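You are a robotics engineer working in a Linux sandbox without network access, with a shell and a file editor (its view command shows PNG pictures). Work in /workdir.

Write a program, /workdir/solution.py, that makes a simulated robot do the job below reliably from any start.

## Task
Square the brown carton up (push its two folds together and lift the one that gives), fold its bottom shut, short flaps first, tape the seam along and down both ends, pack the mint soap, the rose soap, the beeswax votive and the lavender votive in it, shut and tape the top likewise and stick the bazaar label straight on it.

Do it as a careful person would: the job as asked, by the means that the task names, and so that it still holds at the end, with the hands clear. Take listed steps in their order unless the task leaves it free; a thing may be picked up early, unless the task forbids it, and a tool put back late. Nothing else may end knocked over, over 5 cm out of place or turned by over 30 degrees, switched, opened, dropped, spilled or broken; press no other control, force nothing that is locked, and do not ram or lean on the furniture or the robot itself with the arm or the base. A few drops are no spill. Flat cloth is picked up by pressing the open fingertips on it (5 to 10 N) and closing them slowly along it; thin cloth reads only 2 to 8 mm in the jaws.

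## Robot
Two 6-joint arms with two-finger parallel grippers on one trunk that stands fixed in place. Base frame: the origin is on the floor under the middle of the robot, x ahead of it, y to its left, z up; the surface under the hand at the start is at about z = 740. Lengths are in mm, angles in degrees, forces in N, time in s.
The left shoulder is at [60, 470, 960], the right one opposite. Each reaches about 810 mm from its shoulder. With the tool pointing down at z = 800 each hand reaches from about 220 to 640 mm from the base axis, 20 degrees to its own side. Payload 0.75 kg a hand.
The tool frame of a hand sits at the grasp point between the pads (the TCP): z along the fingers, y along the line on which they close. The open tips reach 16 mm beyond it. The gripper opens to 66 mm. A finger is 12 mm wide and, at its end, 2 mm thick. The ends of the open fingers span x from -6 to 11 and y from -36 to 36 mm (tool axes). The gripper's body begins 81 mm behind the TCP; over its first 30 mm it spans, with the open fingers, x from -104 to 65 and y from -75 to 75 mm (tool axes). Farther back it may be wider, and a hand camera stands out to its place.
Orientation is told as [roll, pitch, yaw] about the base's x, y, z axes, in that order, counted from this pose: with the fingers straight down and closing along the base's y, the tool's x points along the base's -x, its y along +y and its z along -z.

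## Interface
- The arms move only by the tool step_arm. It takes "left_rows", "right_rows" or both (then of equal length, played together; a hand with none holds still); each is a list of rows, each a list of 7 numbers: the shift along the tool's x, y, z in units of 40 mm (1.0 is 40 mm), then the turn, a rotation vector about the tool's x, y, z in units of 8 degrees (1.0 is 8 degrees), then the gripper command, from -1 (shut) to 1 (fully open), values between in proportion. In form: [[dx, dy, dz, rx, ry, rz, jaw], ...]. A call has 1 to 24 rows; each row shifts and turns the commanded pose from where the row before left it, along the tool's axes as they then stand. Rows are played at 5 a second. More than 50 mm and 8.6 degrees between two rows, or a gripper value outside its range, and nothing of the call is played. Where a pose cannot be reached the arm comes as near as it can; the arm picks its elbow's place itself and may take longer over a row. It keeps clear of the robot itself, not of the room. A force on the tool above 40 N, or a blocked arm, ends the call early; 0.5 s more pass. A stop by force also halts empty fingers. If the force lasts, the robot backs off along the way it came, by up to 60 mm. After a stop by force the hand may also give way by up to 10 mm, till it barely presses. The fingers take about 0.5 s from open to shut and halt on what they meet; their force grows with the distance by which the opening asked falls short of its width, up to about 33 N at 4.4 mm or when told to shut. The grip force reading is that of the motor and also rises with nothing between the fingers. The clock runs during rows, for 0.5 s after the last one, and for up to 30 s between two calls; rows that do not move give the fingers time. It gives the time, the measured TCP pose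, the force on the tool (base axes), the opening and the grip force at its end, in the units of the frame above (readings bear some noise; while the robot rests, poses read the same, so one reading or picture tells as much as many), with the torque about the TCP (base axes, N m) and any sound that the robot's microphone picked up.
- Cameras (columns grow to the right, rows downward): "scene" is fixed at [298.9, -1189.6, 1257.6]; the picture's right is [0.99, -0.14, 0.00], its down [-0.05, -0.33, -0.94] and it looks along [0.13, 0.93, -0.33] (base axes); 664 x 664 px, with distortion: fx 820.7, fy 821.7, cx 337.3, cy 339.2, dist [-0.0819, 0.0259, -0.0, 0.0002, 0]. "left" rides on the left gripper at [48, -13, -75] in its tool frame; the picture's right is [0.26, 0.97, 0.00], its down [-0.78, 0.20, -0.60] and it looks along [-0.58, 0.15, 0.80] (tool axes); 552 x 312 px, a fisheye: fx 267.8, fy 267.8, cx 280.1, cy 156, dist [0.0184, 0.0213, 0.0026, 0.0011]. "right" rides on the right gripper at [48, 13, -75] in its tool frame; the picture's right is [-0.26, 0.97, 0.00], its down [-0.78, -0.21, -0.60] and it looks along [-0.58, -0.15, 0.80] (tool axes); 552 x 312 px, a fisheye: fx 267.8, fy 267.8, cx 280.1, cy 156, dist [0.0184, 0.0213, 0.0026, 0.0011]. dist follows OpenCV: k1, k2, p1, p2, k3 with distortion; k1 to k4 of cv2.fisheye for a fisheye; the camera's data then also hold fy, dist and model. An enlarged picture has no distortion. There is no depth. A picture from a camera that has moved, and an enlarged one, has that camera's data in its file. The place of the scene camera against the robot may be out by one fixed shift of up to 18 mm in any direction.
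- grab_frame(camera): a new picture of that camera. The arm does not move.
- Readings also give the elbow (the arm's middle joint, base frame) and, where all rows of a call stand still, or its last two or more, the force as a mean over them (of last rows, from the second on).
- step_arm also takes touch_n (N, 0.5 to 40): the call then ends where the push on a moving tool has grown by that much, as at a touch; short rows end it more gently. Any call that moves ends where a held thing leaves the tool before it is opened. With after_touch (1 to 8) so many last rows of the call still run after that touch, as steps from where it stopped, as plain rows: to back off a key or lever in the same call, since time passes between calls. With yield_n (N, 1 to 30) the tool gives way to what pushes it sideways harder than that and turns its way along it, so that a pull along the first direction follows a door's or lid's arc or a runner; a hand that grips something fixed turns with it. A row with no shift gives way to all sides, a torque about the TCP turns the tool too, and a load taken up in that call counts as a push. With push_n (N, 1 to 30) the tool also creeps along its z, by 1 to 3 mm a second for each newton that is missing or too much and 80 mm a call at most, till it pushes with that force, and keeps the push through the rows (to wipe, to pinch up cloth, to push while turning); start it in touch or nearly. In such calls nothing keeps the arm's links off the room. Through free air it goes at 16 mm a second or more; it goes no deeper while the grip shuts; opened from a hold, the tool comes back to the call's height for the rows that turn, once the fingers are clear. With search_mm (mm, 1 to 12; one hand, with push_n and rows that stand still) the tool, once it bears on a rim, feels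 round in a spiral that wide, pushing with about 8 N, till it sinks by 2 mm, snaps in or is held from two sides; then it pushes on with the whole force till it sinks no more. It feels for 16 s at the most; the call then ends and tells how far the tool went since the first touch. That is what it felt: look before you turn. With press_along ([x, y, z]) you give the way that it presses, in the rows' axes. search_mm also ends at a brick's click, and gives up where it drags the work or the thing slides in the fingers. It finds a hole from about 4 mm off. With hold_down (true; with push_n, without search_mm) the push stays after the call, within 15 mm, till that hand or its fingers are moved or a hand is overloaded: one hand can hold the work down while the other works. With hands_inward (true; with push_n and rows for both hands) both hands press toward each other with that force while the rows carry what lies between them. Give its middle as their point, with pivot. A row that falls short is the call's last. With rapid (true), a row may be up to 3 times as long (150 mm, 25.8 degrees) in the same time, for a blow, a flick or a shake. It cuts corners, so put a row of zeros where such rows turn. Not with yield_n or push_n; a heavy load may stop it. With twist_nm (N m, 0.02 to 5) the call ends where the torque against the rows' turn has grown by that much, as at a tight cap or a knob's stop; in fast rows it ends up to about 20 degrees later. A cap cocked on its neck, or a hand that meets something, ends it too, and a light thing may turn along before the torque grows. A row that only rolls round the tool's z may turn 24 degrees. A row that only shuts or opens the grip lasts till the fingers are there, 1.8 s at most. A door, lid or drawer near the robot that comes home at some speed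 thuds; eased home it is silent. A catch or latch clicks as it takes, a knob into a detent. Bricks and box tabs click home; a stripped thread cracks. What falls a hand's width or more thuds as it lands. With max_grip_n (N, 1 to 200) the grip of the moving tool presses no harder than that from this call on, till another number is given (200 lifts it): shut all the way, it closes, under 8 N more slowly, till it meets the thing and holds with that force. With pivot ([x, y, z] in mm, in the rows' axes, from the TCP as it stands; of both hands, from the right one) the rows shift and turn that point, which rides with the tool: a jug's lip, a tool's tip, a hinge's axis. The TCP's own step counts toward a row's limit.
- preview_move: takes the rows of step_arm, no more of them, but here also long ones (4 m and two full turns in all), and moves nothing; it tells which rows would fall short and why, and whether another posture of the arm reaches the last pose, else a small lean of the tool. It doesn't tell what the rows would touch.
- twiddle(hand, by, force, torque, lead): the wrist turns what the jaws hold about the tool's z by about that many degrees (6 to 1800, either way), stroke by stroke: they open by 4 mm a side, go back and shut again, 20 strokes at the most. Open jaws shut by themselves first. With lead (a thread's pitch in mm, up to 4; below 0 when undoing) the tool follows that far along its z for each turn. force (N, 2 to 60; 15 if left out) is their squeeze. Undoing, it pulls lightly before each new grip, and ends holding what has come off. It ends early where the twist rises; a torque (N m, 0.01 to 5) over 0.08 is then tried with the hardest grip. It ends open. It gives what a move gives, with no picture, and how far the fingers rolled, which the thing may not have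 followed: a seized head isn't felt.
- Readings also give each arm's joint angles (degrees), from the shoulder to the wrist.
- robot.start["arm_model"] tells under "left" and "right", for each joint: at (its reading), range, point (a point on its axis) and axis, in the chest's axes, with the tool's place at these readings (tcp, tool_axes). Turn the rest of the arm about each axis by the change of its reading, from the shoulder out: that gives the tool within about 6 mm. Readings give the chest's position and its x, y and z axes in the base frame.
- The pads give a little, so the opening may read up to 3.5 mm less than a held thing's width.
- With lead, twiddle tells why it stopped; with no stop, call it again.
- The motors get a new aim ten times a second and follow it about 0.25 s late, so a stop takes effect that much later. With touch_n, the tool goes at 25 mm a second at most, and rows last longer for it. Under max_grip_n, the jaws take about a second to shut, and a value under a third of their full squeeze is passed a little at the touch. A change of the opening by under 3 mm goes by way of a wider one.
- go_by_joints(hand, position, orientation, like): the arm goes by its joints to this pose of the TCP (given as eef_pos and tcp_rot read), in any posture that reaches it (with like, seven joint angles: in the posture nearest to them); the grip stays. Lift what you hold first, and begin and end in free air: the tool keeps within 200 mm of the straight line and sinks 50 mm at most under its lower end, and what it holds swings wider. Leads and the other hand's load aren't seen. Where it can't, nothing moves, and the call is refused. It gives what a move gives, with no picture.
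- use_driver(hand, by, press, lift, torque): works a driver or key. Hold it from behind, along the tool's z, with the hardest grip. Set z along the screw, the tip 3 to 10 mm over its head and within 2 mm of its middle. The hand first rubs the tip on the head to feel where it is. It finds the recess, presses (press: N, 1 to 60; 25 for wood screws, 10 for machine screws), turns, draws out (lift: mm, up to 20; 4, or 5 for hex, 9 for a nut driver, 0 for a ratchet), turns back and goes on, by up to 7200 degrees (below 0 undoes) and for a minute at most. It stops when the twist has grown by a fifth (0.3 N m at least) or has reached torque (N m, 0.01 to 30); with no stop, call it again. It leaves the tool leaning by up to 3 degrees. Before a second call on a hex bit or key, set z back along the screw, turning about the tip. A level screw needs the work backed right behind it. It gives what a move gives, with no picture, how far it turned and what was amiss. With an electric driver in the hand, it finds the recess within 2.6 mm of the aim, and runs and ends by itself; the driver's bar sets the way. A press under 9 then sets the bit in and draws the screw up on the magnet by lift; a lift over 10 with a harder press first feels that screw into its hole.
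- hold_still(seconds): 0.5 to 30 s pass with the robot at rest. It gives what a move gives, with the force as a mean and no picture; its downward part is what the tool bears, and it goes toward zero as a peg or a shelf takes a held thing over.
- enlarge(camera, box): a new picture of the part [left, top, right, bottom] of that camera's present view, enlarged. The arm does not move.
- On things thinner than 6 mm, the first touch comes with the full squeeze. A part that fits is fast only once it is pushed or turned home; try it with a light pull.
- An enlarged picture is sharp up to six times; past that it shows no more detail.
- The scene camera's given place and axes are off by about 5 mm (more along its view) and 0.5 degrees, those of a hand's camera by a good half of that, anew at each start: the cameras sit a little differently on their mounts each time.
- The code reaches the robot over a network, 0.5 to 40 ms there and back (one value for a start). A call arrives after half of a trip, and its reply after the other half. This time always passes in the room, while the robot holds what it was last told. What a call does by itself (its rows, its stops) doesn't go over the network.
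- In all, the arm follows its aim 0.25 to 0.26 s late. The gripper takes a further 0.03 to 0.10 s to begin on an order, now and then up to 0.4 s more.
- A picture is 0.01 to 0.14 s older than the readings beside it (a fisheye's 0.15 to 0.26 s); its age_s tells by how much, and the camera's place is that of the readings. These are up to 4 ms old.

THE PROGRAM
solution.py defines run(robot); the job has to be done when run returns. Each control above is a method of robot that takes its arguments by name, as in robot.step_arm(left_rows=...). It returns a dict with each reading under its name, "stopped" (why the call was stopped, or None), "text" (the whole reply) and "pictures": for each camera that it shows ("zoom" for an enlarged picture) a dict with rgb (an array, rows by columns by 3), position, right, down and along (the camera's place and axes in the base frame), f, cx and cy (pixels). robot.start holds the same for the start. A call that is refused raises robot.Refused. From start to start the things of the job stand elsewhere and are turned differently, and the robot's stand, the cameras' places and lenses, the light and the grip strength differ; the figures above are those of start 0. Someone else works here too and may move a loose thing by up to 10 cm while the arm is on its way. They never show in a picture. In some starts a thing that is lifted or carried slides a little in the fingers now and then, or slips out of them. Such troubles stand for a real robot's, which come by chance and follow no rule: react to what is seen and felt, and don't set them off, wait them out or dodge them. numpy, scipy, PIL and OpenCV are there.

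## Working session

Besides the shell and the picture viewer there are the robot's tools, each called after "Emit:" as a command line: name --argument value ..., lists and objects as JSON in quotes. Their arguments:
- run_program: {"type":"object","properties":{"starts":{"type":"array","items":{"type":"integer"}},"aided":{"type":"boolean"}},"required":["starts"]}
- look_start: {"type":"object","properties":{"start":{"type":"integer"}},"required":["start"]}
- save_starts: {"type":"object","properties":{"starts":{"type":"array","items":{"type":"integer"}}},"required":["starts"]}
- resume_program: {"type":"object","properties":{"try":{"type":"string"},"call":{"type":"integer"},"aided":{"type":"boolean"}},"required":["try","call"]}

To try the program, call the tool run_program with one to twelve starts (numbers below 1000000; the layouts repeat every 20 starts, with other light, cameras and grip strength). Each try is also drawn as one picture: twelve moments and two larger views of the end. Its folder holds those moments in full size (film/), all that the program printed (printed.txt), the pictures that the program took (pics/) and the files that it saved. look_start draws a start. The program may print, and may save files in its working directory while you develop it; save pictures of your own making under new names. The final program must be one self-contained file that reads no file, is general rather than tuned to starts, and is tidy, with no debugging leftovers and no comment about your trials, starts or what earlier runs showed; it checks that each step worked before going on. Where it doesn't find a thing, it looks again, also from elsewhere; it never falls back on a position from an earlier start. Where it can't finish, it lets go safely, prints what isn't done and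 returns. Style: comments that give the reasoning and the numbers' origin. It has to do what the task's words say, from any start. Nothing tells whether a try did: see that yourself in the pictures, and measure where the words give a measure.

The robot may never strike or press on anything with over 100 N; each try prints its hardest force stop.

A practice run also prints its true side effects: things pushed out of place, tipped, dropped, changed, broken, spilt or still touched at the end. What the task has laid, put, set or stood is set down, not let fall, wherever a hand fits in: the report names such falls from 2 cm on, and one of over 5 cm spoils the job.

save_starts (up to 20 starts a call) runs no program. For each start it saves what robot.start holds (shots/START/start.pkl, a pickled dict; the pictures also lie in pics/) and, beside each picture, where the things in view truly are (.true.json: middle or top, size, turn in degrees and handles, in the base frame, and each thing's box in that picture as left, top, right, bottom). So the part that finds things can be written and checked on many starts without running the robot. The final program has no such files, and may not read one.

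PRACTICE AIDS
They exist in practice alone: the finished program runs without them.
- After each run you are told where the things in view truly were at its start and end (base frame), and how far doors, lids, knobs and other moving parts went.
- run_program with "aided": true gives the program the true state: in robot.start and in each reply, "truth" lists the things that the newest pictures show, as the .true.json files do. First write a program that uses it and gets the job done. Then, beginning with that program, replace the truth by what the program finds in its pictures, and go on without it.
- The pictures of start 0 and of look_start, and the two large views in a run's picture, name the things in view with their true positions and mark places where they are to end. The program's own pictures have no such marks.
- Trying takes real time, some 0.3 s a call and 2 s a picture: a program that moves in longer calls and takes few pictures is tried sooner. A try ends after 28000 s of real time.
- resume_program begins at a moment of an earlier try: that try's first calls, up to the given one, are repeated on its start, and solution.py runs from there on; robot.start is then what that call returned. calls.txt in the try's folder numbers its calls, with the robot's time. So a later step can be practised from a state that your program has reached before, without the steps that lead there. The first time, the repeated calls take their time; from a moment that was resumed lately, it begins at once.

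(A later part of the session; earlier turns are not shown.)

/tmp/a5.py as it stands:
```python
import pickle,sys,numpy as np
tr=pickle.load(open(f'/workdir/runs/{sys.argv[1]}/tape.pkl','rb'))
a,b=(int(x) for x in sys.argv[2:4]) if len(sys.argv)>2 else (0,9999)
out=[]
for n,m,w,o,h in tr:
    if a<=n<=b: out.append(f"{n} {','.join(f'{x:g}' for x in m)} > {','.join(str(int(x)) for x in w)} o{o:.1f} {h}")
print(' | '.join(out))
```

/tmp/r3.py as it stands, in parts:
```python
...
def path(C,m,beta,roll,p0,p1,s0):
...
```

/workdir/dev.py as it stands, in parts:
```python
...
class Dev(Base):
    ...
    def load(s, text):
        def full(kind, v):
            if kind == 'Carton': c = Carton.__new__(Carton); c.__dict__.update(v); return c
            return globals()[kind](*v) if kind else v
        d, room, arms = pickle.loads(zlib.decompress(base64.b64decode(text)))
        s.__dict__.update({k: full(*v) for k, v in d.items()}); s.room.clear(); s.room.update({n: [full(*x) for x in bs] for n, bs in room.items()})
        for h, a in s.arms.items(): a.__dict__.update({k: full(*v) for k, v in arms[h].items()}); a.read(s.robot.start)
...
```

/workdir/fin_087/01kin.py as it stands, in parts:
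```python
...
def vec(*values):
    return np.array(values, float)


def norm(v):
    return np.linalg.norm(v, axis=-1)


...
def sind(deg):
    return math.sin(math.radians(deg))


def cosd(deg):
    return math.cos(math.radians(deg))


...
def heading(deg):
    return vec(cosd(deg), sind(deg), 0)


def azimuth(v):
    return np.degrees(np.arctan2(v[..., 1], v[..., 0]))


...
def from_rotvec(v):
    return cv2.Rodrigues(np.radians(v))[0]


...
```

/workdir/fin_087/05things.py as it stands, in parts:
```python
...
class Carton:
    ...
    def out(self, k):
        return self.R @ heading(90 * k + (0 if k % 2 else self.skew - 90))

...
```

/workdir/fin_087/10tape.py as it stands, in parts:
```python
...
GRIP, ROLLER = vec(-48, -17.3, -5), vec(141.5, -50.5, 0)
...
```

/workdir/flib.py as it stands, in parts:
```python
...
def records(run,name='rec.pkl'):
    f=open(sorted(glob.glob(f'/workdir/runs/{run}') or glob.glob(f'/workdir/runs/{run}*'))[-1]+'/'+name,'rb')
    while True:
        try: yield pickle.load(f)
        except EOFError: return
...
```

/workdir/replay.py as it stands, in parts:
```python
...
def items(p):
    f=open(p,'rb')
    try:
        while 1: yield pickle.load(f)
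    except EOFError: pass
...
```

```bash
cd /workdir && for s in 4 18 7 2; do echo "== $s"; python3 /tmp/a5.py 087_start$s | sed 's/ | /|/g' | tr '|' '\n' | awk '{printf "%s; ", $0} /^[0-9]+ 140,70/{print "\n"}' ; done
```

```text
== 4
380 -145,-52,15 > -147,-2,-53 o21.7 ; 381 -122,-52,15,3 > -127,1,-53 o22.0 ; 382 -122,-52,15,4.25 > -125,1,-53 o22.1 ; 383 -122,-52,15,5.5 > -122,1,-52 o21.9 ; 384 -122,-52,15,6.75 > -118,-2,-52 o22.9 ; 385 -122,-52,15,8 > -115,-1,-52 o23.1 ; 386 -122,-52,15,9.25 > -114,-1,-52 o23.1 ; 387 -122,-52,15,10.5 > -114,-1,-52 o23.1 ; 388 -122,-52,15,11.75 > -114,0,-52 o23.1 ; 389 -122,-52,15,13 > -113,-1,-52 o23.1 ; 390 -122,-52,15,14.25 > -106,-6,-51 o24.5 ; 391 -122,-10,12,14.25 > -100,-4,-13 o25.1 rip; 392 -122,-6,10,14.25 > -98,-5,-7 o25.2 rip; 393 -122,-3,10,14.25 > -98,-5,-4 o25.2 ; 394 -122,0,10,14.25 > -97,-6,2 o25.2 ; 395 -122,3,10,14.25 > -97,-6,4 o25.2 ; 396 -122,6,10,14.25 > -97,-7,8 o25.2 ; 397 -122,9,10,14.25 > -96,-8,15 o25.2 rip; 398 -122,12,10,14.25 > -82,-13,22 o22.1 ; 399 -96,5,5,0,4 > -93,0,14 o22.0 rip; 400 0,5,-15,1,4 > 4,-1,16 o22.0 rip, rip, rip; 405 88,6,-60,0,2 > 87,3,11 o21.9 rip, rip; 407 92,6,-60,1,2 > 91,3,11 o21.9 ; 408 96,6,-60,1,2 > 94,4,10 o21.9 ; 409 100,6,-60,1,2 > 100,4,9 o21.9 ; 410 104,6,-60,1,2 > 103,4,9 o22.0 ; 411 108,6,-60,1,2 > 108,4,9 o22.0 ; 412 112,6,-60,1,2 > 112,3,9 o22.0 ; 413 116,6,-60,1,2 > 116,4,9 o22.0 ; 414 120,6,-60,1,2 > 124,3,6 o22.0 ; 415 124,6,-60,1,2 > 133,6,-4 o21.8 ; 416 124,-8,-62 > 129,4,-17 o21.8 ; 417 122,-8,-62,-3 > 124,4,-21 o21.8 ; 418 122,-8,-62,-4.25 > 123,4,-20 o21.8 ; 419 122,-8,-62,-5.5 > 122,5,-20 o22.1 ; 420 122,-8,-62,-6.75 > 119,4,-20 o22.4 ; 421 122,-8,-62,-8 > 116,4,-19 o22.8 ; 422 122,-8,-62,-9.25 > 114,5,-18 o22.9 ; 423 122,-8,-62,-10.5 > 114,5,-18 o22.9 ; 424 122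,-8,-62,-11.75 > 114,5,-19 o22.9 ; 425 122,-8,-62,-13 > 114,4,-19 o22.9 ; 426 122,-8,-62,-14.25 > 113,4,-20 o22.9 ; 427 122,-52,-62,-14.25 > 113,5,-61 o23.3 ; 428 140,70,-40 > 146,1,64 o23.1 snap; 

478 -145,-52,15 > -148,3,-56 o21.7 ; 482 -122,-52,15,3 > -126,1,-52 o21.6 ; 483 -122,-52,15,4.25 > -124,0,-53 o21.6 ; 484 -122,-52,15,5.5 > -122,-1,-52 o21.7 ; 485 -122,-52,15,6.75 > -118,-2,-53 o22.3 ; 486 -122,-52,15,8 > -114,-3,-53 o22.7 ; 487 -122,-52,15,9.25 > -112,-2,-52 o22.7 ; 488 -122,-52,15,10.5 > -112,-2,-52 o22.7 ; 489 -122,-52,15,11.75 > -112,-2,-52 o22.8 ; 490 -122,-52,15,13 > -112,-2,-52 o22.8 ; 491 -122,-52,15,14.25 > -111,-2,-52 o23.0 ; 492 -122,-10,12,14.25 > -99,-6,-9 o25.1 rip, rip; 493 -122,-6,10,14.25 > -98,-8,-2 o25.1 ; 494 -122,-3,10,14.25 > -98,-7,0 o25.1 ; 495 -122,0,10,14.25 > -97,-7,0 o25.1 ; 496 -122,3,10,14.25 > -97,-7,4 o25.1 ; 497 -122,6,10,14.25 > -95,-9,12 o25.1 rip; 498 -122,9,10,14.25 > -90,-11,18 o25.1 ; 499 -122,12,10,14.25 > -60,-16,22 o22.0 ; 500 -96,5,5,0,4 > -95,0,13 o22.0 ; 501 0,5,-15,1,4 > 9,-2,15 o22.0 rip, rip, rip; 506 88,6,-60,0,2 > 92,0,11 o21.9 rip, rip; 508 92,6,-60,1,2 > 96,1,11 o21.9 ; 509 96,6,-60,1,2 > 100,1,11 o21.9 rip; 510 100,6,-60,1,2 > 104,2,11 o21.9 ; 511 104,6,-60,1,2 > 108,2,11 o21.9 ; 512 108,6,-60,1,2 > 112,1,11 o21.9 ; 513 112,6,-60,1,2 > 120,2,9 o21.9 ; 514 116,6,-60,1,2 > 129,5,-1 o21.5 ; 515 116,-8,-62 > 127,3,-13 o21.9 ; 516 122,-8,-62,-3 > 126,4,-12 o21.3 ; 517 122,-8,-62,-4.25 > 126,4,-11 o21.7 ; 518 122,-8,-62,-5.5 > 123,4,-11 o21.8 ; 519 122,-8,-62,-6.75 > 122,3,-12 o21.8 ; 520 122,-8,-62,-8 > 120,4,-12 o21.9 ; 521 122,-8,-62,-9.25 > 118,4,-12 o22.5 ; 522 122,-8,-62,-10.5 > 115,5,-11 o23.1 ; 523 122,-8,-62,-11.75 > 115,4,-12 o23.1 ; 524 122,-8,-62,-13 > 115,4,-13 o23.2 ; 525 122,-8,-62,-14.25 > 114,4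,-13 o23.2 ; 526 122,-52,-62,-14.25 > 114,4,-57 o22.9 rip; 527 140,70,-40 > 149,2,68 o22.0 snap; 

950 -145,-52,15 > -146,-2,-49 o21.8 ; 952 -122,-52,15,3 > -126,0,-57 o21.7 ; 953 -122,-52,15,4.25 > -123,-1,-56 o21.8 ; 954 -122,-52,15,5.5 > -121,-1,-56 o22.1 rip; 955 -122,-52,15,6.75 > -117,-3,-56 o22.3 ; 956 -122,-52,15,8 > -114,-3,-56 o22.7 rip; 957 -122,-52,15,9.25 > -111,-3,-55 o23.2 ; 958 -122,-52,15,10.5 > -110,-3,-55 o23.2 ; 959 -122,-52,15,11.75 > -110,-2,-55 o22.7 ; 960 -122,-52,15,13 > -110,-2,-55 o22.7 ; 961 -122,-52,15,14.25 > -110,-3,-55 o23.1 ; 962 -122,-10,12,14.25 > -105,-3,-14 o24.1 rip, snap, rip; 963 -122,-6,10,14.25 > -104,-5,-9 o23.9 rip; 964 -122,-3,10,14.25 > -104,-4,-7 o23.9 ; 965 -122,0,10,14.25 > -104,-4,-5 o23.9 ; 966 -122,3,10,14.25 > -104,-3,-1 o23.9 ; 967 -122,6,10,14.25 > -104,-4,1 o23.9 ; 968 -122,9,10,14.25 > -104,-3,4 o24.0 ; 969 -122,12,10,14.25 > -97,-8,17 o24.0 rip; 970 -122,15,10,14.25 > -92,-11,21 o24.0 ; 971 -122,18,10,14.25 > -61,-13,25 o21.9 ; 972 -96,5,5,0,4 > -96,-6,15 o21.7 rip; 973 0,5,-15,1,4 > -2,-4,17 o21.7 rip, rip; 978 88,6,-60,0,2 > 89,4,5 o22.5 rip, rip; 980 92,6,-60,1,2 > 94,4,4 o22.5 ; 981 96,6,-60,1,2 > 96,4,4 o22.5 ; 982 100,6,-60,1,2 > 100,3,4 o22.5 ; 983 104,6,-60,1,2 > 106,2,4 o22.5 ; 984 108,6,-60,1,2 > 109,2,4 o22.5 rip; 985 112,6,-60,1,2 > 113,2,4 o22.5 ; 986 116,6,-60,1,2 > 117,2,4 o22.5 ; 987 120,6,-60,1,2 > 122,2,4 o22.5 ; 988 124,6,-60,1,2 > 134,5,-4 o21.8 ; 989 124,-8,-62 > 131,5,-18 o21.7 ; 990 122,-8,-62,-3 > 127,4,-19 o21.7 ; 991 122,-8,-62,-4.25 > 126,4,-20 o21.8 ; 992 122,-8,-62,-5.5 > 124,4,-20 o21.9 ; 993 122,-8,-62,-6.75 > 122,3,-20 o22.3 ; 994 122,-8,-62,-8 > 118,3,-21 o22.9 ; 995 122,-8,-62,-9.25 > 118,3,-21 o22.7 rip; 996 122,-8,-62,-10.5 > 118,3,-22 o22.7 ; 997 122,-8,-62,-11.75 > 117,3,-23 o22.8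 ; 998 122,-8,-62,-13 > 110,3,-23 o22.8 ; 999 122,-8,-62,-14.25 > 109,3,-23 o22.8 ; 1000 122,-52,-62,-14.25 > 109,5,-65 o22.8 snap, rip; 1001 140,70,-40 > 148,3,57 o22.7 snap; 

1054 -145,-52,15 > -148,0,-52 o21.6 ; 1055 -122,-52,15,3 > -128,1,-57 o21.9 ; 1056 -122,-52,15,4.25 > -125,0,-57 o22.0 ; 1057 -122,-52,15,5.5 > -123,0,-57 o22.1 ; 1058 -122,-52,15,6.75 > -120,-1,-57 o22.4 rip; 1059 -122,-52,15,8 > -119,-1,-57 o22.4 ; 1060 -122,-52,15,9.25 > -113,-2,-56 o22.8 ; 1061 -122,-52,15,10.5 > -113,-2,-56 o22.8 ; 1062 -122,-52,15,11.75 > -113,-2,-56 o22.8 ; 1063 -122,-52,15,13 > -113,-2,-56 o22.8 ; 1064 -122,-52,15,14.25 > -112,-1,-56 o23.0 ; 1065 -122,-10,12,14.25 > -106,-4,-15 o24.3 snap, rip, rip; 1066 -122,-6,10,14.25 > -105,-4,-11 o24.3 ; 1067 -122,-3,10,14.25 > -105,-3,-7 o24.3 ; 1068 -122,0,10,14.25 > -105,-3,-5 o24.3 ; 1069 -122,3,10,14.25 > -105,-4,-1 o24.4 ; 1070 -122,6,10,14.25 > -101,-6,7 o24.4 rip; 1071 -122,9,10,14.25 > -94,-9,13 o24.4 ; 1072 -122,12,10,14.25 > -66,-11,20 o21.8 ; 1073 -96,5,5,0,4 > -99,0,9 o21.8 ; 1074 0,5,-15,1,4 > 1,-3,13 o21.8 rip, rip, rip; 1079 88,6,-60,0,2 > 87,-3,13 o22.0 rip, rip, rip; 1081 92,6,-60,1,2 > 90,-1,11 o21.9 ; 1082 96,6,-60,1,2 > 97,0,10 o21.9 ; 1083 100,6,-60,1,2 > 101,1,10 o21.9 ; 1084 104,6,-60,1,2 > 105,1,10 o21.9 ; 1085 108,6,-60,1,2 > 116,2,7 o22.3 ; 1086 112,6,-60,1,2 > 123,3,0 o22.2 ; 1087 112,-8,-62 > 122,1,-13 o22.2 ; 1088 122,-8,-62,-3 > 121,2,-12 o21.5 ; 1089 122,-8,-62,-4.25 > 121,2,-13 o21.5 ; 1090 122,-8,-62,-5.5 > 120,2,-12 o21.8 ; 1091 122,-8,-62,-6.75 > 119,1,-13 o21.9 ; 1092 122,-8,-62,-8 > 116,2,-13 o22.0 ; 1093 122,-8,-62,-9.25 > 115,1,-13 o22.2 ; 1094 122,-8,-62,-10.5 > 110,2,-13 o22.6 ; 1095 122,-8,-62,-11.75 > 107,2,-13 o23.3 ; 1096 122,-8,-62,-13 > 107,2,-14 o23.3 ; 1097 122,-8,-62,-14.25 > 107,2,-15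 o23.3 ; 1098 122,-52,-62,-14.25 > 100,2,-56 o24.0 snap; 1099 140,70,-40 > 145,2,66 o22.5 ; 

== 18
394 -145,-52,15 > -144,0,-54 o22.0 ; 398 -122,-52,15,3 > -127,0,-52 o22.1 ; 399 -122,-52,15,4.25 > -125,0,-52 o21.9 ; 400 -122,-52,15,5.5 > -123,0,-53 o22.3 ; 401 -122,-52,15,6.75 > -121,0,-53 o22.4 ; 402 -122,-52,15,8 > -118,0,-53 o22.5 ; 403 -122,-52,15,9.25 > -113,-1,-52 o22.9 ; 404 -122,-52,15,10.5 > -113,-1,-53 o22.9 ; 405 -122,-52,15,11.75 > -113,-1,-53 o22.9 ; 406 -122,-52,15,13 > -113,-1,-53 o23.2 ; 407 -122,-52,15,14.25 > -105,-1,-53 o24.4 ; 408 -122,-10,12,14.25 > -101,-3,-11 o24.7 rip, rip; 409 -122,-6,10,14.25 > -101,-4,-6 o24.7 ; 410 -122,-3,10,14.25 > -101,-5,-4 o24.7 ; 411 -122,0,10,14.25 > -100,-4,-2 o24.8 ; 412 -122,3,10,14.25 > -100,-4,2 o24.8 ; 413 -122,6,10,14.25 > -100,-5,7 o24.8 ; 414 -122,9,10,14.25 > -96,-7,13 o24.8 rip; 415 -122,12,10,14.25 > -95,-7,15 o24.8 ; 416 -122,15,10,14.25 > -60,-13,24 o21.7 ; 417 -96,5,5,0,4 > -95,-2,14 o21.7 ; 418 0,5,-15,1,4 > 4,0,15 o21.6 rip, rip, rip; 423 88,6,-60,0,2 > 89,2,10 o22.1 rip, rip; 425 92,6,-60,1,2 > 93,2,9 o22.1 ; 426 96,6,-60,1,2 > 96,3,9 o22.1 ; 427 100,6,-60,1,2 > 100,3,9 o22.2 rip; 428 104,6,-60,1,2 > 105,3,8 o22.2 ; 429 108,6,-60,1,2 > 110,4,8 o22.2 ; 430 112,6,-60,1,2 > 114,4,8 o22.2 ; 431 116,6,-60,1,2 > 128,7,-4 o21.8 ; 432 116,-8,-62 > 125,4,-17 o21.8 ; 433 122,-8,-62,-3 > 125,4,-16 o21.8 ; 434 122,-8,-62,-4.25 > 124,4,-16 o21.8 ; 435 122,-8,-62,-5.5 > 123,4,-16 o21.8 ; 436 122,-8,-62,-6.75 > 122,3,-16 o22.1 ; 437 122,-8,-62,-8 > 120,3,-15 o22.3 rip; 438 122,-8,-62,-9.25 > 119,3,-15 o22.6 ; 439 122,-8,-62,-10.5 > 115,3,-16 o22.4 ; 440 122,-8,-62,-11.75 > 113,2,-15 o23.0 ; 441 122,-8,-62,-13 > 112,2,-16 o23.0 ; 442 122,-8,-62,-14.25 > 112,3,-17 o23.0 ; 443 122,-52,-62,-14.25 > 112,4,-62 o23.0 rip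; 444 140,70,-40 > 149,2,63 o23.1 snap; 

838 -145,-52,15 > -147,-2,-48 o21.9 ; 840 -122,-52,15,3 > -127,1,-57 o21.8 ; 841 -122,-52,15,4.25 > -124,0,-56 o21.9 ; 842 -122,-52,15,5.5 > -122,0,-56 o22.2 rip; 843 -122,-52,15,6.75 > -121,-1,-57 o22.0 ; 844 -122,-52,15,8 > -118,-1,-56 o22.2 ; 845 -122,-52,15,9.25 > -114,-2,-56 o22.9 ; 846 -122,-52,15,10.5 > -111,-2,-56 o23.1 ; 847 -122,-52,15,11.75 > -111,-2,-57 o23.1 ; 848 -122,-52,15,13 > -111,-1,-57 o23.2 ; 849 -122,-52,15,14.25 > -106,-2,-57 o23.9 rip; 850 -122,-10,12,14.25 > -103,-1,-17 o24.1 snap, rip; 851 -122,-6,10,14.25 > -103,-1,-12 o24.1 rip; 852 -122,-3,10,14.25 > -103,-1,-11 o24.1 ; 853 -122,0,10,14.25 > -103,-2,-7 o24.1 ; 854 -122,3,10,14.25 > -103,-2,-4 o24.1 ; 855 -122,6,10,14.25 > -103,-1,-1 o24.1 ; 856 -122,9,10,14.25 > -103,-1,3 o24.1 ; 857 -122,12,10,14.25 > -94,-6,14 o24.3 rip; 858 -122,15,10,14.25 > -84,-7,19 o23.8 ; 859 -96,5,5,0,4 > -94,-4,12 o22.2 rip; 860 0,5,-15,1,4 > -4,-4,13 o22.2 rip, rip; 865 88,6,-60,0,2 > 88,4,7 o22.1 rip, rip; 867 92,6,-60,1,2 > 90,5,6 o22.0 ; 868 96,6,-60,1,2 > 96,5,6 o22.0 ; 869 100,6,-60,1,2 > 99,4,5 o22.0 ; 870 104,6,-60,1,2 > 102,4,5 o22.0 ; 871 108,6,-60,1,2 > 107,4,5 o22.0 ; 872 112,6,-60,1,2 > 112,5,5 o22.0 ; 873 116,6,-60,1,2 > 126,9,-7 o22.0 ; 874 116,-8,-62 > 124,6,-20 o22.1 ; 875 122,-8,-62,-3 > 123,7,-20 o22.0 ; 876 122,-8,-62,-4.25 > 122,6,-20 o22.1 ; 877 122,-8,-62,-5.5 > 121,7,-21 o22.1 ; 878 122,-8,-62,-6.75 > 120,7,-20 o22.2 ; 879 122,-8,-62,-8 > 119,7,-21 o22.2 ; 880 122,-8,-62,-9.25 > 117,7,-21 o22.2 ; 881 122,-8,-62,-10.5 > 113,6,-21 o22.5 ; 882 122,-8,-62,-11.75 > 108,5,-22 o23.0 ; 883 122,-8,-62,-13 > 105,5,-22 o23.6 ; 884 122,-8,-62,-14.25 > 103,6,-23 o23.7 ; 885 122,-52,-62,-14.25 > 99,8,-64 o24.2 snap; 886 140,70,-40 > 146,5,57 o24.0 ; 

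940 -145,-52,15 > -148,1,-47 o21.9 ; 942 -122,-52,15,3 > -127,0,-59 o21.9 ; 943 -122,-52,15,4.25 > -124,0,-59 o22.0 rip; 944 -122,-52,15,5.5 > -124,-1,-59 o22.0 ; 945 -122,-52,15,6.75 > -121,0,-58 o22.1 ; 946 -122,-52,15,8 > -118,-1,-58 o22.6 ; 947 -122,-52,15,9.25 > -113,-1,-58 o22.6 ; 948 -122,-52,15,10.5 > -112,-1,-58 o22.9 ; 949 -122,-52,15,11.75 > -112,-1,-59 o22.9 ; 950 -122,-52,15,13 > -111,-2,-58 o23.4 ; 951 -122,-52,15,14.25 > -103,-1,-58 o24.3 rip; 952 -122,-10,12,14.25 > -102,0,-18 o24.5 rip, snap, rip; 953 -122,-6,10,14.25 > -101,-1,-12 o24.5 rip; 954 -122,-3,10,14.25 > -101,-1,-10 o24.5 ; 955 -122,0,10,14.25 > -101,-2,-7 o24.5 ; 956 -122,3,10,14.25 > -101,-2,-4 o24.5 ; 957 -122,6,10,14.25 > -101,-1,-1 o24.5 ; 958 -122,9,10,14.25 > -101,-1,1 o24.5 ; 959 -122,12,10,14.25 > -95,-4,12 o24.5 rip; 960 -122,15,10,14.25 > -89,-6,17 o24.5 ; 961 -122,18,10,14.25 > -66,-7,22 o21.9 ; 962 -96,5,5,0,4 > -95,-4,12 o21.9 rip; 963 0,5,-15,1,4 > -3,-3,14 o21.9 rip, rip; 968 88,6,-60,0,2 > 85,3,8 o22.2 rip, rip; 970 92,6,-60,1,2 > 87,4,8 o22.0 ; 971 96,6,-60,1,2 > 92,4,7 o22.0 ; 972 100,6,-60,1,2 > 96,4,7 o22.0 ; 973 104,6,-60,1,2 > 100,4,7 o22.0 rip; 974 108,6,-60,1,2 > 105,4,7 o22.0 ; 975 112,6,-60,1,2 > 109,4,7 o22.0 ; 976 116,6,-60,1,2 > 113,5,7 o22.0 ; 977 120,6,-60,1,2 > 120,6,5 o22.0 ; 978 124,6,-60,1,2 > 130,8,-7 o21.9 ; 979 124,-8,-62 > 127,6,-19 o21.9 ; 980 122,-8,-62,-3 > 123,6,-21 o21.8 ; 981 122,-8,-62,-4.25 > 122,6,-22 o21.9 ; 982 122,-8,-62,-5.5 > 120,6,-23 o21.9 ; 983 122,-8,-62,-6.75 > 119,6,-23 o22.1 ; 984 122,-8,-62,-8 > 116,6,-23 o21.9 ; 985 122,-8,-62,-9.25 > 113,7,-23 o23.1 ; 986 122,-8,-62,-10.5 > 111,7,-22 o23.3 ; 987 122,-8,-62,-11.75 > 110,6,-23 o23.3 ; 988 122,-8,-62,-13 > 106,6,-23 o23.9 ; 989 122,-52,-62,-13 > 101,9,-66 o24.3 ; 990 140,70,-40 > 145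,6,58 o24.2 snap; 

== 7
326 -145,-52,15 > -148,0,-53 o22.0 ; 327 -122,-52,15,3 > -130,1,-56 o22.1 ; 328 -122,-52,15,4.25 > -129,1,-56 o22.1 ; 329 -122,-52,15,5.5 > -127,1,-57 o22.1 ; 330 -122,-52,15,6.75 > -125,0,-57 o22.0 ; 331 -122,-52,15,8 > -123,0,-57 o22.3 ; 332 -122,-52,15,9.25 > -119,0,-57 o22.7 ; 333 -122,-52,15,10.5 > -115,0,-57 o22.6 ; 334 -122,-52,15,11.75 > -114,-1,-57 o22.7 ; 335 -122,-52,15,13 > -114,-1,-57 o23.1 ; 336 -122,-52,15,14.25 > -113,-1,-57 o23.2 ; 337 -122,-10,12,14.25 > -111,-1,-15 o23.3 rip; 338 -122,-6,10,14.25 > -111,-3,-11 o23.2 rip; 339 -122,-3,10,14.25 > -111,-2,-8 o23.2 ; 340 -122,0,10,14.25 > -111,-2,-4 o23.2 ; 341 -122,3,10,14.25 > -111,-3,0 o23.2 ; 342 -122,6,10,14.25 > -111,-2,2 o23.2 ; 343 -122,9,10,14.25 > -108,-4,10 o23.2 rip; 344 -122,12,10,14.25 > -89,-10,21 o21.7 ; 345 -96,5,5,0,4 > -96,-3,14 o21.7 ; 346 0,5,-15,1,4 > 2,-2,15 o21.7 rip, rip, rip; 351 88,6,-60,0,2 > 89,-2,12 o21.7 rip, rip, rip; 353 92,6,-60,1,2 > 92,-2,11 o21.8 ; 354 96,6,-60,1,2 > 97,-1,11 o21.8 rip; 355 100,6,-60,1,2 > 100,-1,12 o21.8 ; 356 104,6,-60,1,2 > 107,-1,11 o21.8 ; 357 108,6,-60,1,2 > 109,-1,11 o21.8 ; 358 112,6,-60,1,2 > 120,1,6 o21.8 ; 359 112,-8,-62 > 123,1,-15 o21.7 ; 360 122,-8,-62,-3 > 122,0,-15 o21.7 ; 361 122,-8,-62,-4.25 > 122,0,-14 o21.7 ; 362 122,-8,-62,-5.5 > 122,0,-14 o21.7 ; 363 122,-8,-62,-6.75 > 122,0,-14 o21.7 ; 364 122,-8,-62,-8 > 121,0,-15 o21.8 ; 365 122,-8,-62,-9.25 > 119,0,-15 o21.8 rip; 366 122,-8,-62,-10.5 > 118,0,-14 o22.1 ; 367 122,-8,-62,-11.75 > 115,0,-14 o22.4 ; 368 122,-8,-62,-13 > 113,0,-14 o22.4 ; 369 122,-8,-62,-14.25 > 110,-1,-15 o23.0 ; 370 122,-52,-62,-14.25 > 110,2,-64 o23.0 rip; 371 140,70,-40 > 145,0,63 o23.0 snap; 

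790 -145,-52,15 > -148,-1,-46 o21.8 ; 794 -122,-52,15,3 > -132,-1,-55 o21.8 ; 795 -122,-52,15,4.25 > -130,-2,-55 o21.9 ; 796 -122,-52,15,5.5 > -128,-1,-55 o21.7 ; 797 -122,-52,15,6.75 > -126,-2,-55 o22.2 ; 798 -122,-52,15,8 > -122,-2,-55 o22.8 ; 799 -122,-52,15,9.25 > -118,-4,-55 o22.8 ; 800 -122,-52,15,10.5 > -116,-3,-55 o22.7 ; 801 -122,-52,15,11.75 > -111,-3,-55 o23.3 ; 802 -122,-52,15,13 > -111,-3,-55 o23.3 ; 803 -122,-52,15,14.25 > -109,-3,-55 o23.6 ; 804 -122,-10,12,14.25 > -107,-3,-16 o23.7 ; 805 -122,-6,10,14.25 > -106,-5,-10 o23.7 ; 806 -122,-3,10,14.25 > -106,-4,-8 o23.7 ; 807 -122,0,10,14.25 > -106,-4,-5 o23.7 ; 808 -122,3,10,14.25 > -106,-4,-2 o23.7 ; 809 -122,6,10,14.25 > -104,-6,4 o23.7 ; 810 -122,9,10,14.25 > -100,-7,9 o23.7 ; 811 -122,12,10,14.25 > -71,-10,18 o21.9 ; 812 -96,5,5,0,4 > -95,-3,10 o22.0 ; 813 0,5,-15,1,4 > 3,-4,11 o21.9 ; 818 88,6,-60,0,2 > 88,2,10 o22.0 ; 820 92,6,-60,1,2 > 90,2,10 o22.0 ; 821 96,6,-60,1,2 > 95,3,9 o22.0 ; 822 100,6,-60,1,2 > 98,3,9 o22.0 ; 823 104,6,-60,1,2 > 112,4,3 o22.0 ; 824 104,-8,-62 > 116,5,-19 o21.9 ; 825 122,-8,-62,-3 > 118,5,-16 o21.9 ; 826 122,-8,-62,-4.25 > 116,5,-16 o21.9 ; 827 122,-8,-62,-5.5 > 116,5,-17 o21.9 ; 828 122,-8,-62,-6.75 > 116,6,-17 o21.9 ; 829 122,-8,-62,-8 > 115,5,-18 o21.9 ; 830 122,-8,-62,-9.25 > 114,6,-19 o21.9 ; 831 122,-8,-62,-10.5 > 113,6,-18 o22.0 ; 832 122,-8,-62,-11.75 > 112,6,-18 o22.1 ; 833 122,-8,-62,-13 > 108,6,-19 o22.4 ; 834 122,-8,-62,-14.25 > 104,5,-19 o22.3 ; 835 122,-52,-62,-14.25 > 99,8,-64 o23.2 ; 836 140,70,-40 > 146,4,60 o22.4 ; 

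837 120,130,-30 > 129,3,123 o22.4 ; 893 -145,-52,15 > -148,-6,-44 o21.7 ; 897 -122,-52,15,3 > -129,3,-55 o21.7 rip; 898 -122,-52,15,4.25 > -129,3,-55 o21.7 ; 899 -122,-52,15,5.5 > -128,3,-56 o21.7 ; 900 -122,-52,15,6.75 > -125,2,-56 o22.0 ; 901 -122,-52,15,8 > -122,3,-57 o22.1 ; 902 -122,-52,15,9.25 > -120,2,-56 o22.3 ; 903 -122,-52,15,10.5 > -118,2,-56 o22.6 ; 904 -122,-52,15,11.75 > -115,1,-57 o22.8 ; 905 -122,-52,15,13 > -111,2,-56 o23.4 rip; 906 -122,-52,15,14.25 > -111,2,-56 o23.4 ; 907 -122,-10,12,14.25 > -111,2,-17 o23.4 rip, snap, rip; 908 -122,-6,10,14.25 > -110,0,-11 o23.4 rip; 909 -122,-3,10,14.25 > -110,2,-8 o23.4 ; 910 -122,0,10,14.25 > -110,2,-5 o23.4 ; 911 -122,3,10,14.25 > -110,2,-3 o23.4 ; 912 -122,6,10,14.25 > -110,2,0 o23.4 ; 913 -122,9,10,14.25 > -110,1,4 o23.4 ; 914 -122,12,10,14.25 > -103,-2,13 o23.4 rip; 915 -122,15,10,14.25 > -78,-6,21 o21.6 ; 916 -96,5,5,0,4 > -97,-2,13 o21.8 ; 917 0,5,-15,1,4 > -7,-5,14 o21.8 rip, rip, rip; 922 88,6,-60,0,2 > 87,-2,13 o21.8 rip, rip; 924 92,6,-60,1,2 > 89,-2,13 o21.8 ; 925 96,6,-60,1,2 > 94,-2,12 o21.8 ; 926 100,6,-60,1,2 > 97,-1,12 o21.9 rip; 927 104,6,-60,1,2 > 102,-1,12 o21.9 ; 928 108,6,-60,1,2 > 105,-1,12 o21.9 ; 929 112,6,-60,1,2 > 108,-2,12 o21.9 ; 930 116,6,-60,1,2 > 112,-2,11 o21.9 ; 931 120,6,-60,1,2 > 126,2,-2 o21.9 ; 932 120,-8,-62 > 126,0,-14 o21.8 ; 933 122,-8,-62,-3 > 125,-1,-14 o21.8 ; 934 122,-8,-62,-4.25 > 125,0,-14 o21.8 ; 935 122,-8,-62,-5.5 > 124,-1,-15 o21.8 ; 936 122,-8,-62,-6.75 > 123,-1,-15 o22.2 rip; 937 122,-8,-62,-8 > 121,0,-15 o22.0 ; 938 122,-8,-62,-9.25 > 119,0,-16 o22.0 ; 939 122,-8,-62,-10.5 > 116,-1,-17 o22.6 ; 940 122,-8,-62,-11.75 > 114,-1,-17 o23.0 ; 941 122,-8,-62,-13 > 109,0,-18 o22.9 ; 942 122,-8,-62,-14.25 > 105,0,-18 o23.6 ; 943 122,-52,-62,-14.25 > 101,3,-60 o24.1 snap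; 944 140,70,-40 > 143,-1,64 o22.9 ; 

== 2
362 -145,-52,15 > -145,-3,-49 o21.7 ; 364 -122,-52,15,3 > -128,0,-54 o21.8 ; 365 -122,-52,15,4.25 > -126,0,-53 o21.8 ; 366 -122,-52,15,5.5 > -124,1,-54 o21.8 ; 367 -122,-52,15,6.75 > -123,0,-54 o22.0 ; 368 -122,-52,15,8 > -118,-1,-54 o22.3 ; 369 -122,-52,15,9.25 > -115,-1,-53 o22.6 ; 370 -122,-52,15,10.5 > -114,-1,-53 o22.7 ; 371 -122,-52,15,11.75 > -114,-1,-53 o22.7 ; 372 -122,-52,15,13 > -114,-1,-54 o22.9 ; 373 -122,-52,15,14.25 > -109,-4,-53 o23.7 ; 374 -122,-10,12,14.25 > -102,-3,-14 o24.6 rip; 375 -122,-6,10,14.25 > -102,-5,-8 o24.6 rip; 376 -122,-3,10,14.25 > -101,-4,-6 o24.6 ; 377 -122,0,10,14.25 > -101,-4,-2 o24.6 ; 378 -122,3,10,14.25 > -101,-3,1 o24.6 ; 379 -122,6,10,14.25 > -101,-4,4 o24.6 ; 380 -122,9,10,14.25 > -100,-6,8 o24.6 rip; 381 -122,12,10,14.25 > -96,-8,14 o24.6 ; 382 -122,15,10,14.25 > -71,-12,23 o21.7 ; 383 -96,5,5,0,4 > -95,-2,14 o22.0 ; 384 0,5,-15,1,4 > 4,-1,14 o22.0 rip, rip, rip; 389 88,6,-60,0,2 > 88,1,9 o22.2 rip, rip; 391 92,6,-60,1,2 > 91,1,8 o22.2 ; 392 96,6,-60,1,2 > 96,2,8 o22.2 ; 393 100,6,-60,1,2 > 100,2,8 o22.3 rip; 394 104,6,-60,1,2 > 104,3,8 o22.2 ; 395 108,6,-60,1,2 > 110,3,8 o22.3 ; 396 112,6,-60,1,2 > 113,3,8 o22.3 ; 397 116,6,-60,1,2 > 121,4,6 o22.3 ; 398 120,6,-60,1,2 > 130,7,-6 o22.1 ; 399 120,-8,-62 > 126,5,-16 o22.1 ; 400 122,-8,-62,-3 > 125,5,-17 o22.1 ; 401 122,-8,-62,-4.25 > 124,4,-16 o22.1 ; 402 122,-8,-62,-5.5 > 123,4,-17 o22.1 ; 403 122,-8,-62,-6.75 > 122,4,-17 o21.9 ; 404 122,-8,-62,-8 > 121,4,-16 o21.9 rip; 405 122,-8,-62,-9.25 > 118,3,-16 o22.6 ; 406 122,-8,-62,-10.5 > 115,3,-16 o22.7 ; 407 122,-8,-62,-11.75 > 113,4,-16 o23.1 ; 408 122,-8,-62,-13 > 112,4,-16 o22.9 ; 409 122,-8,-62,-14.25 > 112,4,-17 o22.9 ; 410 122,-52,-62,-14.25 > 112,3,-61 o23.2 rip; 411 140,70,-40 > 148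,3,62 o22.9 snap; 

877 -145,-52,15 > -147,2,-48 o21.6 ; 879 -122,-52,15,3 > -129,2,-56 o21.7 ; 880 -122,-52,15,4.25 > -126,1,-57 o22.1 rip; 881 -122,-52,15,5.5 > -124,1,-56 o22.0 ; 882 -122,-52,15,6.75 > -122,0,-57 o22.1 ; 883 -122,-52,15,8 > -118,-1,-56 o22.5 ; 884 -122,-52,15,9.25 > -115,0,-56 o22.7 ; 885 -122,-52,15,10.5 > -113,0,-56 o22.8 ; 886 -122,-52,15,11.75 > -113,-1,-56 o22.9 ; 887 -122,-52,15,13 > -113,0,-56 o22.9 ; 888 -122,-52,15,14.25 > -112,-1,-56 o23.4 ; 889 -122,-10,12,14.25 > -107,-1,-15 o24.1 snap, rip; 890 -122,-6,10,14.25 > -106,-2,-10 o24.1 rip; 891 -122,-3,10,14.25 > -106,0,-7 o24.1 ; 892 -122,0,10,14.25 > -106,0,-5 o24.1 ; 893 -122,3,10,14.25 > -106,0,-4 o24.1 ; 894 -122,6,10,14.25 > -106,1,0 o24.1 ; 895 -122,9,10,14.25 > -106,0,2 o24.1 ; 896 -122,12,10,14.25 > -104,-1,8 o24.2 rip; 897 -122,15,10,14.25 > -94,-6,17 o24.2 ; 898 -122,18,10,14.25 > -64,-8,23 o21.9 ; 899 -96,5,5,0,4 > -97,-4,14 o21.9 ; 900 0,5,-15,1,4 > -1,-5,14 o21.8 rip, rip, rip; 905 88,6,-60,0,2 > 88,4,7 o22.8 rip, rip; 907 92,6,-60,1,2 > 92,5,6 o22.8 ; 908 96,6,-60,1,2 > 95,6,5 o22.9 ; 909 100,6,-60,1,2 > 98,5,5 o22.9 ; 910 104,6,-60,1,2 > 103,4,5 o22.9 rip; 911 108,6,-60,1,2 > 107,5,5 o22.9 ; 912 112,6,-60,1,2 > 111,5,5 o22.9 ; 913 116,6,-60,1,2 > 115,5,5 o22.9 ; 914 120,6,-60,1,2 > 126,7,1 o22.9 ; 915 120,-8,-62 > 125,7,-20 o22.2 ; 916 122,-8,-62,-3 > 124,6,-19 o22.2 ; 917 122,-8,-62,-4.25 > 123,6,-18 o22.2 ; 918 122,-8,-62,-5.5 > 123,5,-19 o22.0 ; 919 122,-8,-62,-6.75 > 122,5,-19 o22.0 ; 920 122,-8,-62,-8 > 120,5,-20 o22.0 rip; 921 122,-8,-62,-9.25 > 118,5,-20 o22.2 ; 922 122,-8,-62,-10.5 > 115,5,-20 o22.5 ; 923 122,-8,-62,-11.75 > 113,6,-21 o23.2 ; 924 122,-8,-62,-13 > 113,6,-22 o23.2 ; 925 122,-8,-62,-14.25 > 113,6,-22 o23.2 ; 926 122,-52,-62,-14.25 > 111,8,-67 o23.6 rip, snap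, rip, rip; 927 140,70,-40 > 145,6,58 o23.3 snap; 

977 -145,-52,15 > -147,1,-47 o21.8 ; 981 -122,-52,15,3 > -127,0,-53 o21.8 rip; 982 -122,-52,15,4.25 > -124,0,-54 o22.1 ; 983 -122,-52,15,5.5 > -122,-1,-54 o22.0 ; 984 -122,-52,15,6.75 > -120,-1,-54 o22.2 ; 985 -122,-52,15,8 > -117,-2,-53 o22.4 ; 986 -122,-52,15,9.25 > -112,-3,-54 o22.9 ; 987 -122,-52,15,10.5 > -111,-3,-54 o23.0 ; 988 -122,-52,15,11.75 > -111,-3,-54 o23.0 ; 989 -122,-52,15,13 > -111,-3,-54 o23.1 ; 990 -122,-52,15,14.25 > -106,-3,-54 o24.1 ; 991 -122,-10,12,14.25 > -104,-3,-15 o24.4 snap, rip; 992 -122,-6,10,14.25 > -103,-4,-9 o24.4 rip; 993 -122,-3,10,14.25 > -103,-4,-6 o24.4 ; 994 -122,0,10,14.25 > -103,-3,-4 o24.4 ; 995 -122,3,10,14.25 > -103,-3,-1 o24.4 ; 996 -122,6,10,14.25 > -103,-3,1 o24.4 ; 997 -122,9,10,14.25 > -102,-4,7 o24.5 ; 998 -122,12,10,14.25 > -94,-8,16 o24.5 rip; 999 -122,15,10,14.25 > -66,-12,22 o21.9 ; 1000 -96,5,5,0,4 > -94,-3,13 o21.9 ; 1001 0,5,-15,1,4 > 1,-3,14 o21.9 rip, rip, rip; 1006 88,6,-60,0,2 > 87,3,9 o22.1 rip, rip; 1008 92,6,-60,1,2 > 90,3,9 o22.1 ; 1009 96,6,-60,1,2 > 95,2,8 o22.1 ; 1010 100,6,-60,1,2 > 99,3,8 o22.1 ; 1011 104,6,-60,1,2 > 102,3,8 o22.1 rip; 1012 108,6,-60,1,2 > 106,4,8 o22.2 ; 1013 112,6,-60,1,2 > 110,4,8 o22.2 ; 1014 116,6,-60,1,2 > 115,4,8 o22.2 ; 1015 120,6,-60,1,2 > 127,7,-1 o21.8 ; 1016 120,-8,-62 > 126,4,-17 o21.8 ; 1017 122,-8,-62,-3 > 125,5,-17 o21.8 ; 1018 122,-8,-62,-4.25 > 125,5,-17 o21.8 ; 1019 122,-8,-62,-5.5 > 124,5,-18 o21.8 ; 1020 122,-8,-62,-6.75 > 122,4,-18 o22.1 ; 1021 122,-8,-62,-8 > 119,4,-18 o22.7 rip; 1022 122,-8,-62,-9.25 > 116,4,-18 o23.1 ; 1023 122,-8,-62,-10.5 > 114,4,-19 o23.2 ; 1024 122,-8,-62,-11.75 > 113,4,-20 o23.1 ; 1025 122,-8,-62,-13 > 113,4,-20 o23.1 ; 1026 122,-8,-62,-14.25 > 113,4,-20 o23.1 ; 1027 122,-52,-62,-14.25 >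 110,7,-66 o23.9 rip, snap, rip, rip; 1028 140,70,-40 > 146,4,59 o23.8 snap; 
```

```bash
cd /workdir && cat flib.py | head -60; cat > /tmp/d1.py <<'E'
import pickle,sys
def recs(run):
    f=open(f'/workdir/runs/{run}/rec.pkl','rb'); out=[]
    while True:
        try: out.append(pickle.load(f))
        except EOFError: return out
if __name__=='__main__':
    R=recs('087_start7')
    for n,name,k,r in R[786:796]:
        t=r.get('truth') or []
        print(n,name,len(t),[ (x['centre'],x.get('yaw'),x.get('tilt')) for x in t if x['name']=='red tape gun'])
    for n,name,k,r in R[780:800]:
        for x in r.get('truth') or []:
            if 'tape' in x['name']: print(n,{a:b for a,b in x.items() if a!='box'})
        if name=='grab_frame': break
E
python3 /tmp/d1.py
```

```text
import json,glob,pickle,sys,time,os
for f in sorted(glob.glob('/workdir/fin/*.py')): exec(compile(open(f).read(),f,'exec'))
np.set_printoptions(suppress=True,linewidth=200,precision=1)
def truth(s):
    T={}
    for f in glob.glob(f'/workdir/shots/{s}/pics/*.true.json'):
        d=json.load(open(f))
        for t in (d if isinstance(d,list) else d['things']): T[t['name']]=t
    return T
def draw(view,groups,k=1.0,pitch=4):
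    im=cv2.resize(view.rgb[...,::-1],None,fx=k,fy=k,interpolation=cv2.INTER_CUBIC).copy()
    for boxes in groups:
        i,l,n=map(np.concatenate,zip(outline(view,boxes,(),False,pitch),outline(view,boxes,(),True,pitch)))
        if len(i):
            for p in view.pixels(placed(boxes,i,l)): cv2.circle(im,tuple(int(a) for a in ((p+.5)*k-.5)*8),6,(255,0,0),-1,cv2.LINE_AA,3)
    return im
def grid(ims,cols):
    ims=list(ims); ims+=[0*ims[0]]*(-len(ims)%cols); cv2.imwrite('/workdir/pics/a.png',np.vstack([np.hstack(ims[i:i+cols]) for i in range(0,len(ims),cols)]))
def records(run,name='rec.pkl'):
    f=open(sorted(glob.glob(f'/workdir/runs/{run}') or glob.glob(f'/workdir/runs/{run}*'))[-1]+'/'+name,'rb')
    while True:
        try: yield pickle.load(f)
        except EOFError: return
def load_views(run,errors=None):
    out=[]
    for d in records(run,'views.pkl'):
        h=d['hand']; rd,op,er=d['arms'][h]
        E={k:Errors.of(a[2]) if errors is None else errors[k] for k,a in d['arms'].items()}
        v=View(d['pic'],h,*rd).corrected(E[h])
        for k,(r,o,_) in d['arms'].items():
            pts,rad=arm_balls(k,r[2]+E[k].joints,hand_balls(k,o)); v.hide(pts[0],rad)
        v.info=d; out.append(v)
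    return out
def true_places(T):
    P={}
    if 'brown carton back wall' in T:
        az=T['brown carton inside']['yaw']; P['flat carton']=vec(*(np.array(T['brown carton back wall']['centre'])-heading(az)*75)[:2],az)
    for n,m,d in [(g,g,0) for g in GOODS]+[('tape gun','red tape gun',0),('label','bazaar label',90)]:
        if m in T: P[n]=vec(*T[m]['centre'][:2],T[m]['yaw']+d)
    return P
def cal(s):
    pl,E=pickle.load(open(f'/tmp/cal{s}.pkl','rb')); return pl,{h:Errors.of(E[h]) for h in E}
def trace(run,a,b):
    """(n, name, kwargs, reply, {hand:(tip,axes)}) with the calibrated errors"""
    E=None
    for d in records(run,'views.pkl'): E={k:Errors.of(x[2]) for k,x in d['arms'].items()}
    for n,name,k,r in records(run):
        if a<=n<=b and 'left_eef_pos' in r:
            out={}
            for h in SIDE:
                arm=Arm(h,r); arm.correct(E[h]); out[h]=(arm.tip,arm.axes)
            yield n,name,k,r,out

def versus(c,info,end):
    """errors of a fitted standing carton against the fresh truth: per flap (hinge error, angle error)"""
    out=[]
    for n in ('left','right','front','back'):
        m=f'brown carton {n} {end} flap'
        if m in info['truth']:
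            t=info['truth'][m]; k=min(range(4),key=lambda k:norm(c.hinge(k)-t['pivot'])); out.append((k,c.hinge(k)-t['pivot'],round(t['now']),round(c.folds[k]-t['now'])))
787 step_arm 16 [([560.0, -363.0, 980.0], 143.0, 88)]
788 step_arm 16 [([558.0, -362.0, 988.0], 141.0, 88)]
789 grab_frame 16 [([558.0, -362.0, 990.0], 141.0, 88)]
790 step_arm 16 [([547.0, -368.0, 927.0], 156.0, 85)]
791 step_arm 16 [([545.0, -367.0, 917.0], 158.0, 84)]
792 step_arm 16 [([546.0, -366.0, 918.0], 156.0, 84)]
793 step_arm 16 [([547.0, -367.0, 918.0], 156.0, 84)]
794 step_arm 16 [([536.0, -355.0, 918.0], 157.0, 85)]
795 step_arm 16 [([536.0, -353.0, 918.0], 158.0, 85)]
796 step_arm 16 [([535.0, -352.0, 918.0], 159.0, 85)]
781 {'name': 'red tape gun', 'centre': [539.0, -480.0, 769.0], 'size': [307.0, 125.0, 58.0], 'yaw': 2.0, 'tilt': 0, 'foot_top_z': [740.0, 798.0], 'handles': [[446.0, -500.0, 769.0]]}
782 {'name': 'red tape gun', 'centre': [539.0, -480.0, 769.0], 'size': [307.0, 125.0, 58.0], 'yaw': 2.0, 'tilt': 0, 'foot_top_z': [740.0, 798.0], 'handles': [[446.0, -500.0, 769.0]]}
783 {'name': 'red tape gun', 'centre': [539.0, -481.0, 769.0], 'size': [307.0, 125.0, 58.0], 'yaw': 2.0, 'tilt': 0, 'foot_top_z': [740.0, 798.0], 'handles': [[447.0, -503.0, 769.0]]}
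784 {'name': 'red tape gun', 'centre': [535.0, -480.0, 836.0], 'size': [307.0, 125.0, 58.0], 'yaw': 3.0, 'tilt': 1, 'foot_top_z': [804.0, 868.0], 'handles': [[442.0, -502.0, 838.0]]}
785 {'name': 'red tape gun', 'centre': [535.0, -480.0, 836.0], 'size': [307.0, 125.0, 58.0], 'yaw': 3.0, 'tilt': 1, 'foot_top_z': [804.0, 868.0], 'handles': [[442.0, -502.0, 838.0]]}
```

```bash
cd /workdir && cat > /tmp/d2.py <<'E'
import sys; sys.path.insert(0,'/workdir')
from flib import *
def gunframe(T,e):
    g=T['red tape gun']; c=vec(*g['centre']); h=vec(*g['handles'][0])-c; h/=norm(h)
    best=None
    for az in np.arange(-180,180,.25):
        n=heading(az)*sind(g['tilt'])+Z*cosd(g['tilt'])
        sc=abs(n@h)+ (0 if n@np.cross(e,Z)*SG>0 else 9)
        if best is None or sc<best[0]: best=(sc,n)
    n=best[1]; d=math.degrees(math.atan2(17.3,90.7))
    a=from_rotvec(n*-d)@(-h); return c,np.column_stack([a,np.cross(n,a),n])
SG=-1
def row(T):
    I=T['brown carton inside']; y=I['yaw']+90
    e=heading(y)*np.sign(heading(y)@heading(133))
    if abs(e@heading(133))<.5: e=heading(y-90)*np.sign(heading(y-90)@heading(133))
    c,R=gunframe(T,e); top=vec(*I['centre'])+Z*52.4; B=np.column_stack([e,np.cross(Z,e),Z])
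    w=(c+R@ROLLER-top)@B; a=R[:,0]@B; n=R[:,2]@B
    return w,math.degrees(math.atan2(a[0],-a[2])),math.degrees(math.asin(n[0])),math.degrees(math.asin(n[2])),vec(*I['centre']),I['tilt'],azimuth(e)
if __name__=='__main__':
  for arg in sys.argv[1:]:
    run,lo,hi,*st=arg.split(':'); tr={t[0]:t for t in pickle.load(open(f'/workdir/runs/{run}/tape.pkl','rb'))}; print('==',arg); c0=None
    for n,name,k,r in records(run):
        if int(lo)<=n<=int(hi) and n in tr and (not st or n%int(st[0])==0 or tr[n][4]):
            T={t['name']:t for t in r['truth']}; w,phi,yw,rl,c,tilt,az=row(T); c0=c if c0 is None else c0
            print(n,','.join(f'{x:g}' for x in tr[n][1]),'read',tr[n][2].astype(int),'true',w.round().astype(int),f'phi{phi:.0f} yaw{yw:.0f} roll{rl:.0f} o{tr[n][3]:.1f} dc{(c-c0)@heading(az):.0f} t{tilt}',tr[n][4])
E
python3 /tmp/d2.py 087_start7:794:835:3 087_start7:897:943:3
```

```text
== 087_start7:794:835:3Traceback (most recent call last):
  File "/tmp/d2.py", line 25, in <module>
    T={t['name']:t for t in r['truth']}; w,phi,yw,rl,c,tilt,az=row(T); c0=c if c0 is None else c0
                                                               ~~~^^^
  File "/tmp/d2.py", line 17, in row
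    c,R=gunframe(T,e); top=vec(*I['centre'])+Z*52.4; B=np.column_stack([e,np.cross(Z,e),Z])
                                ~^^^^^^^^^^
KeyError: 'centre'
```

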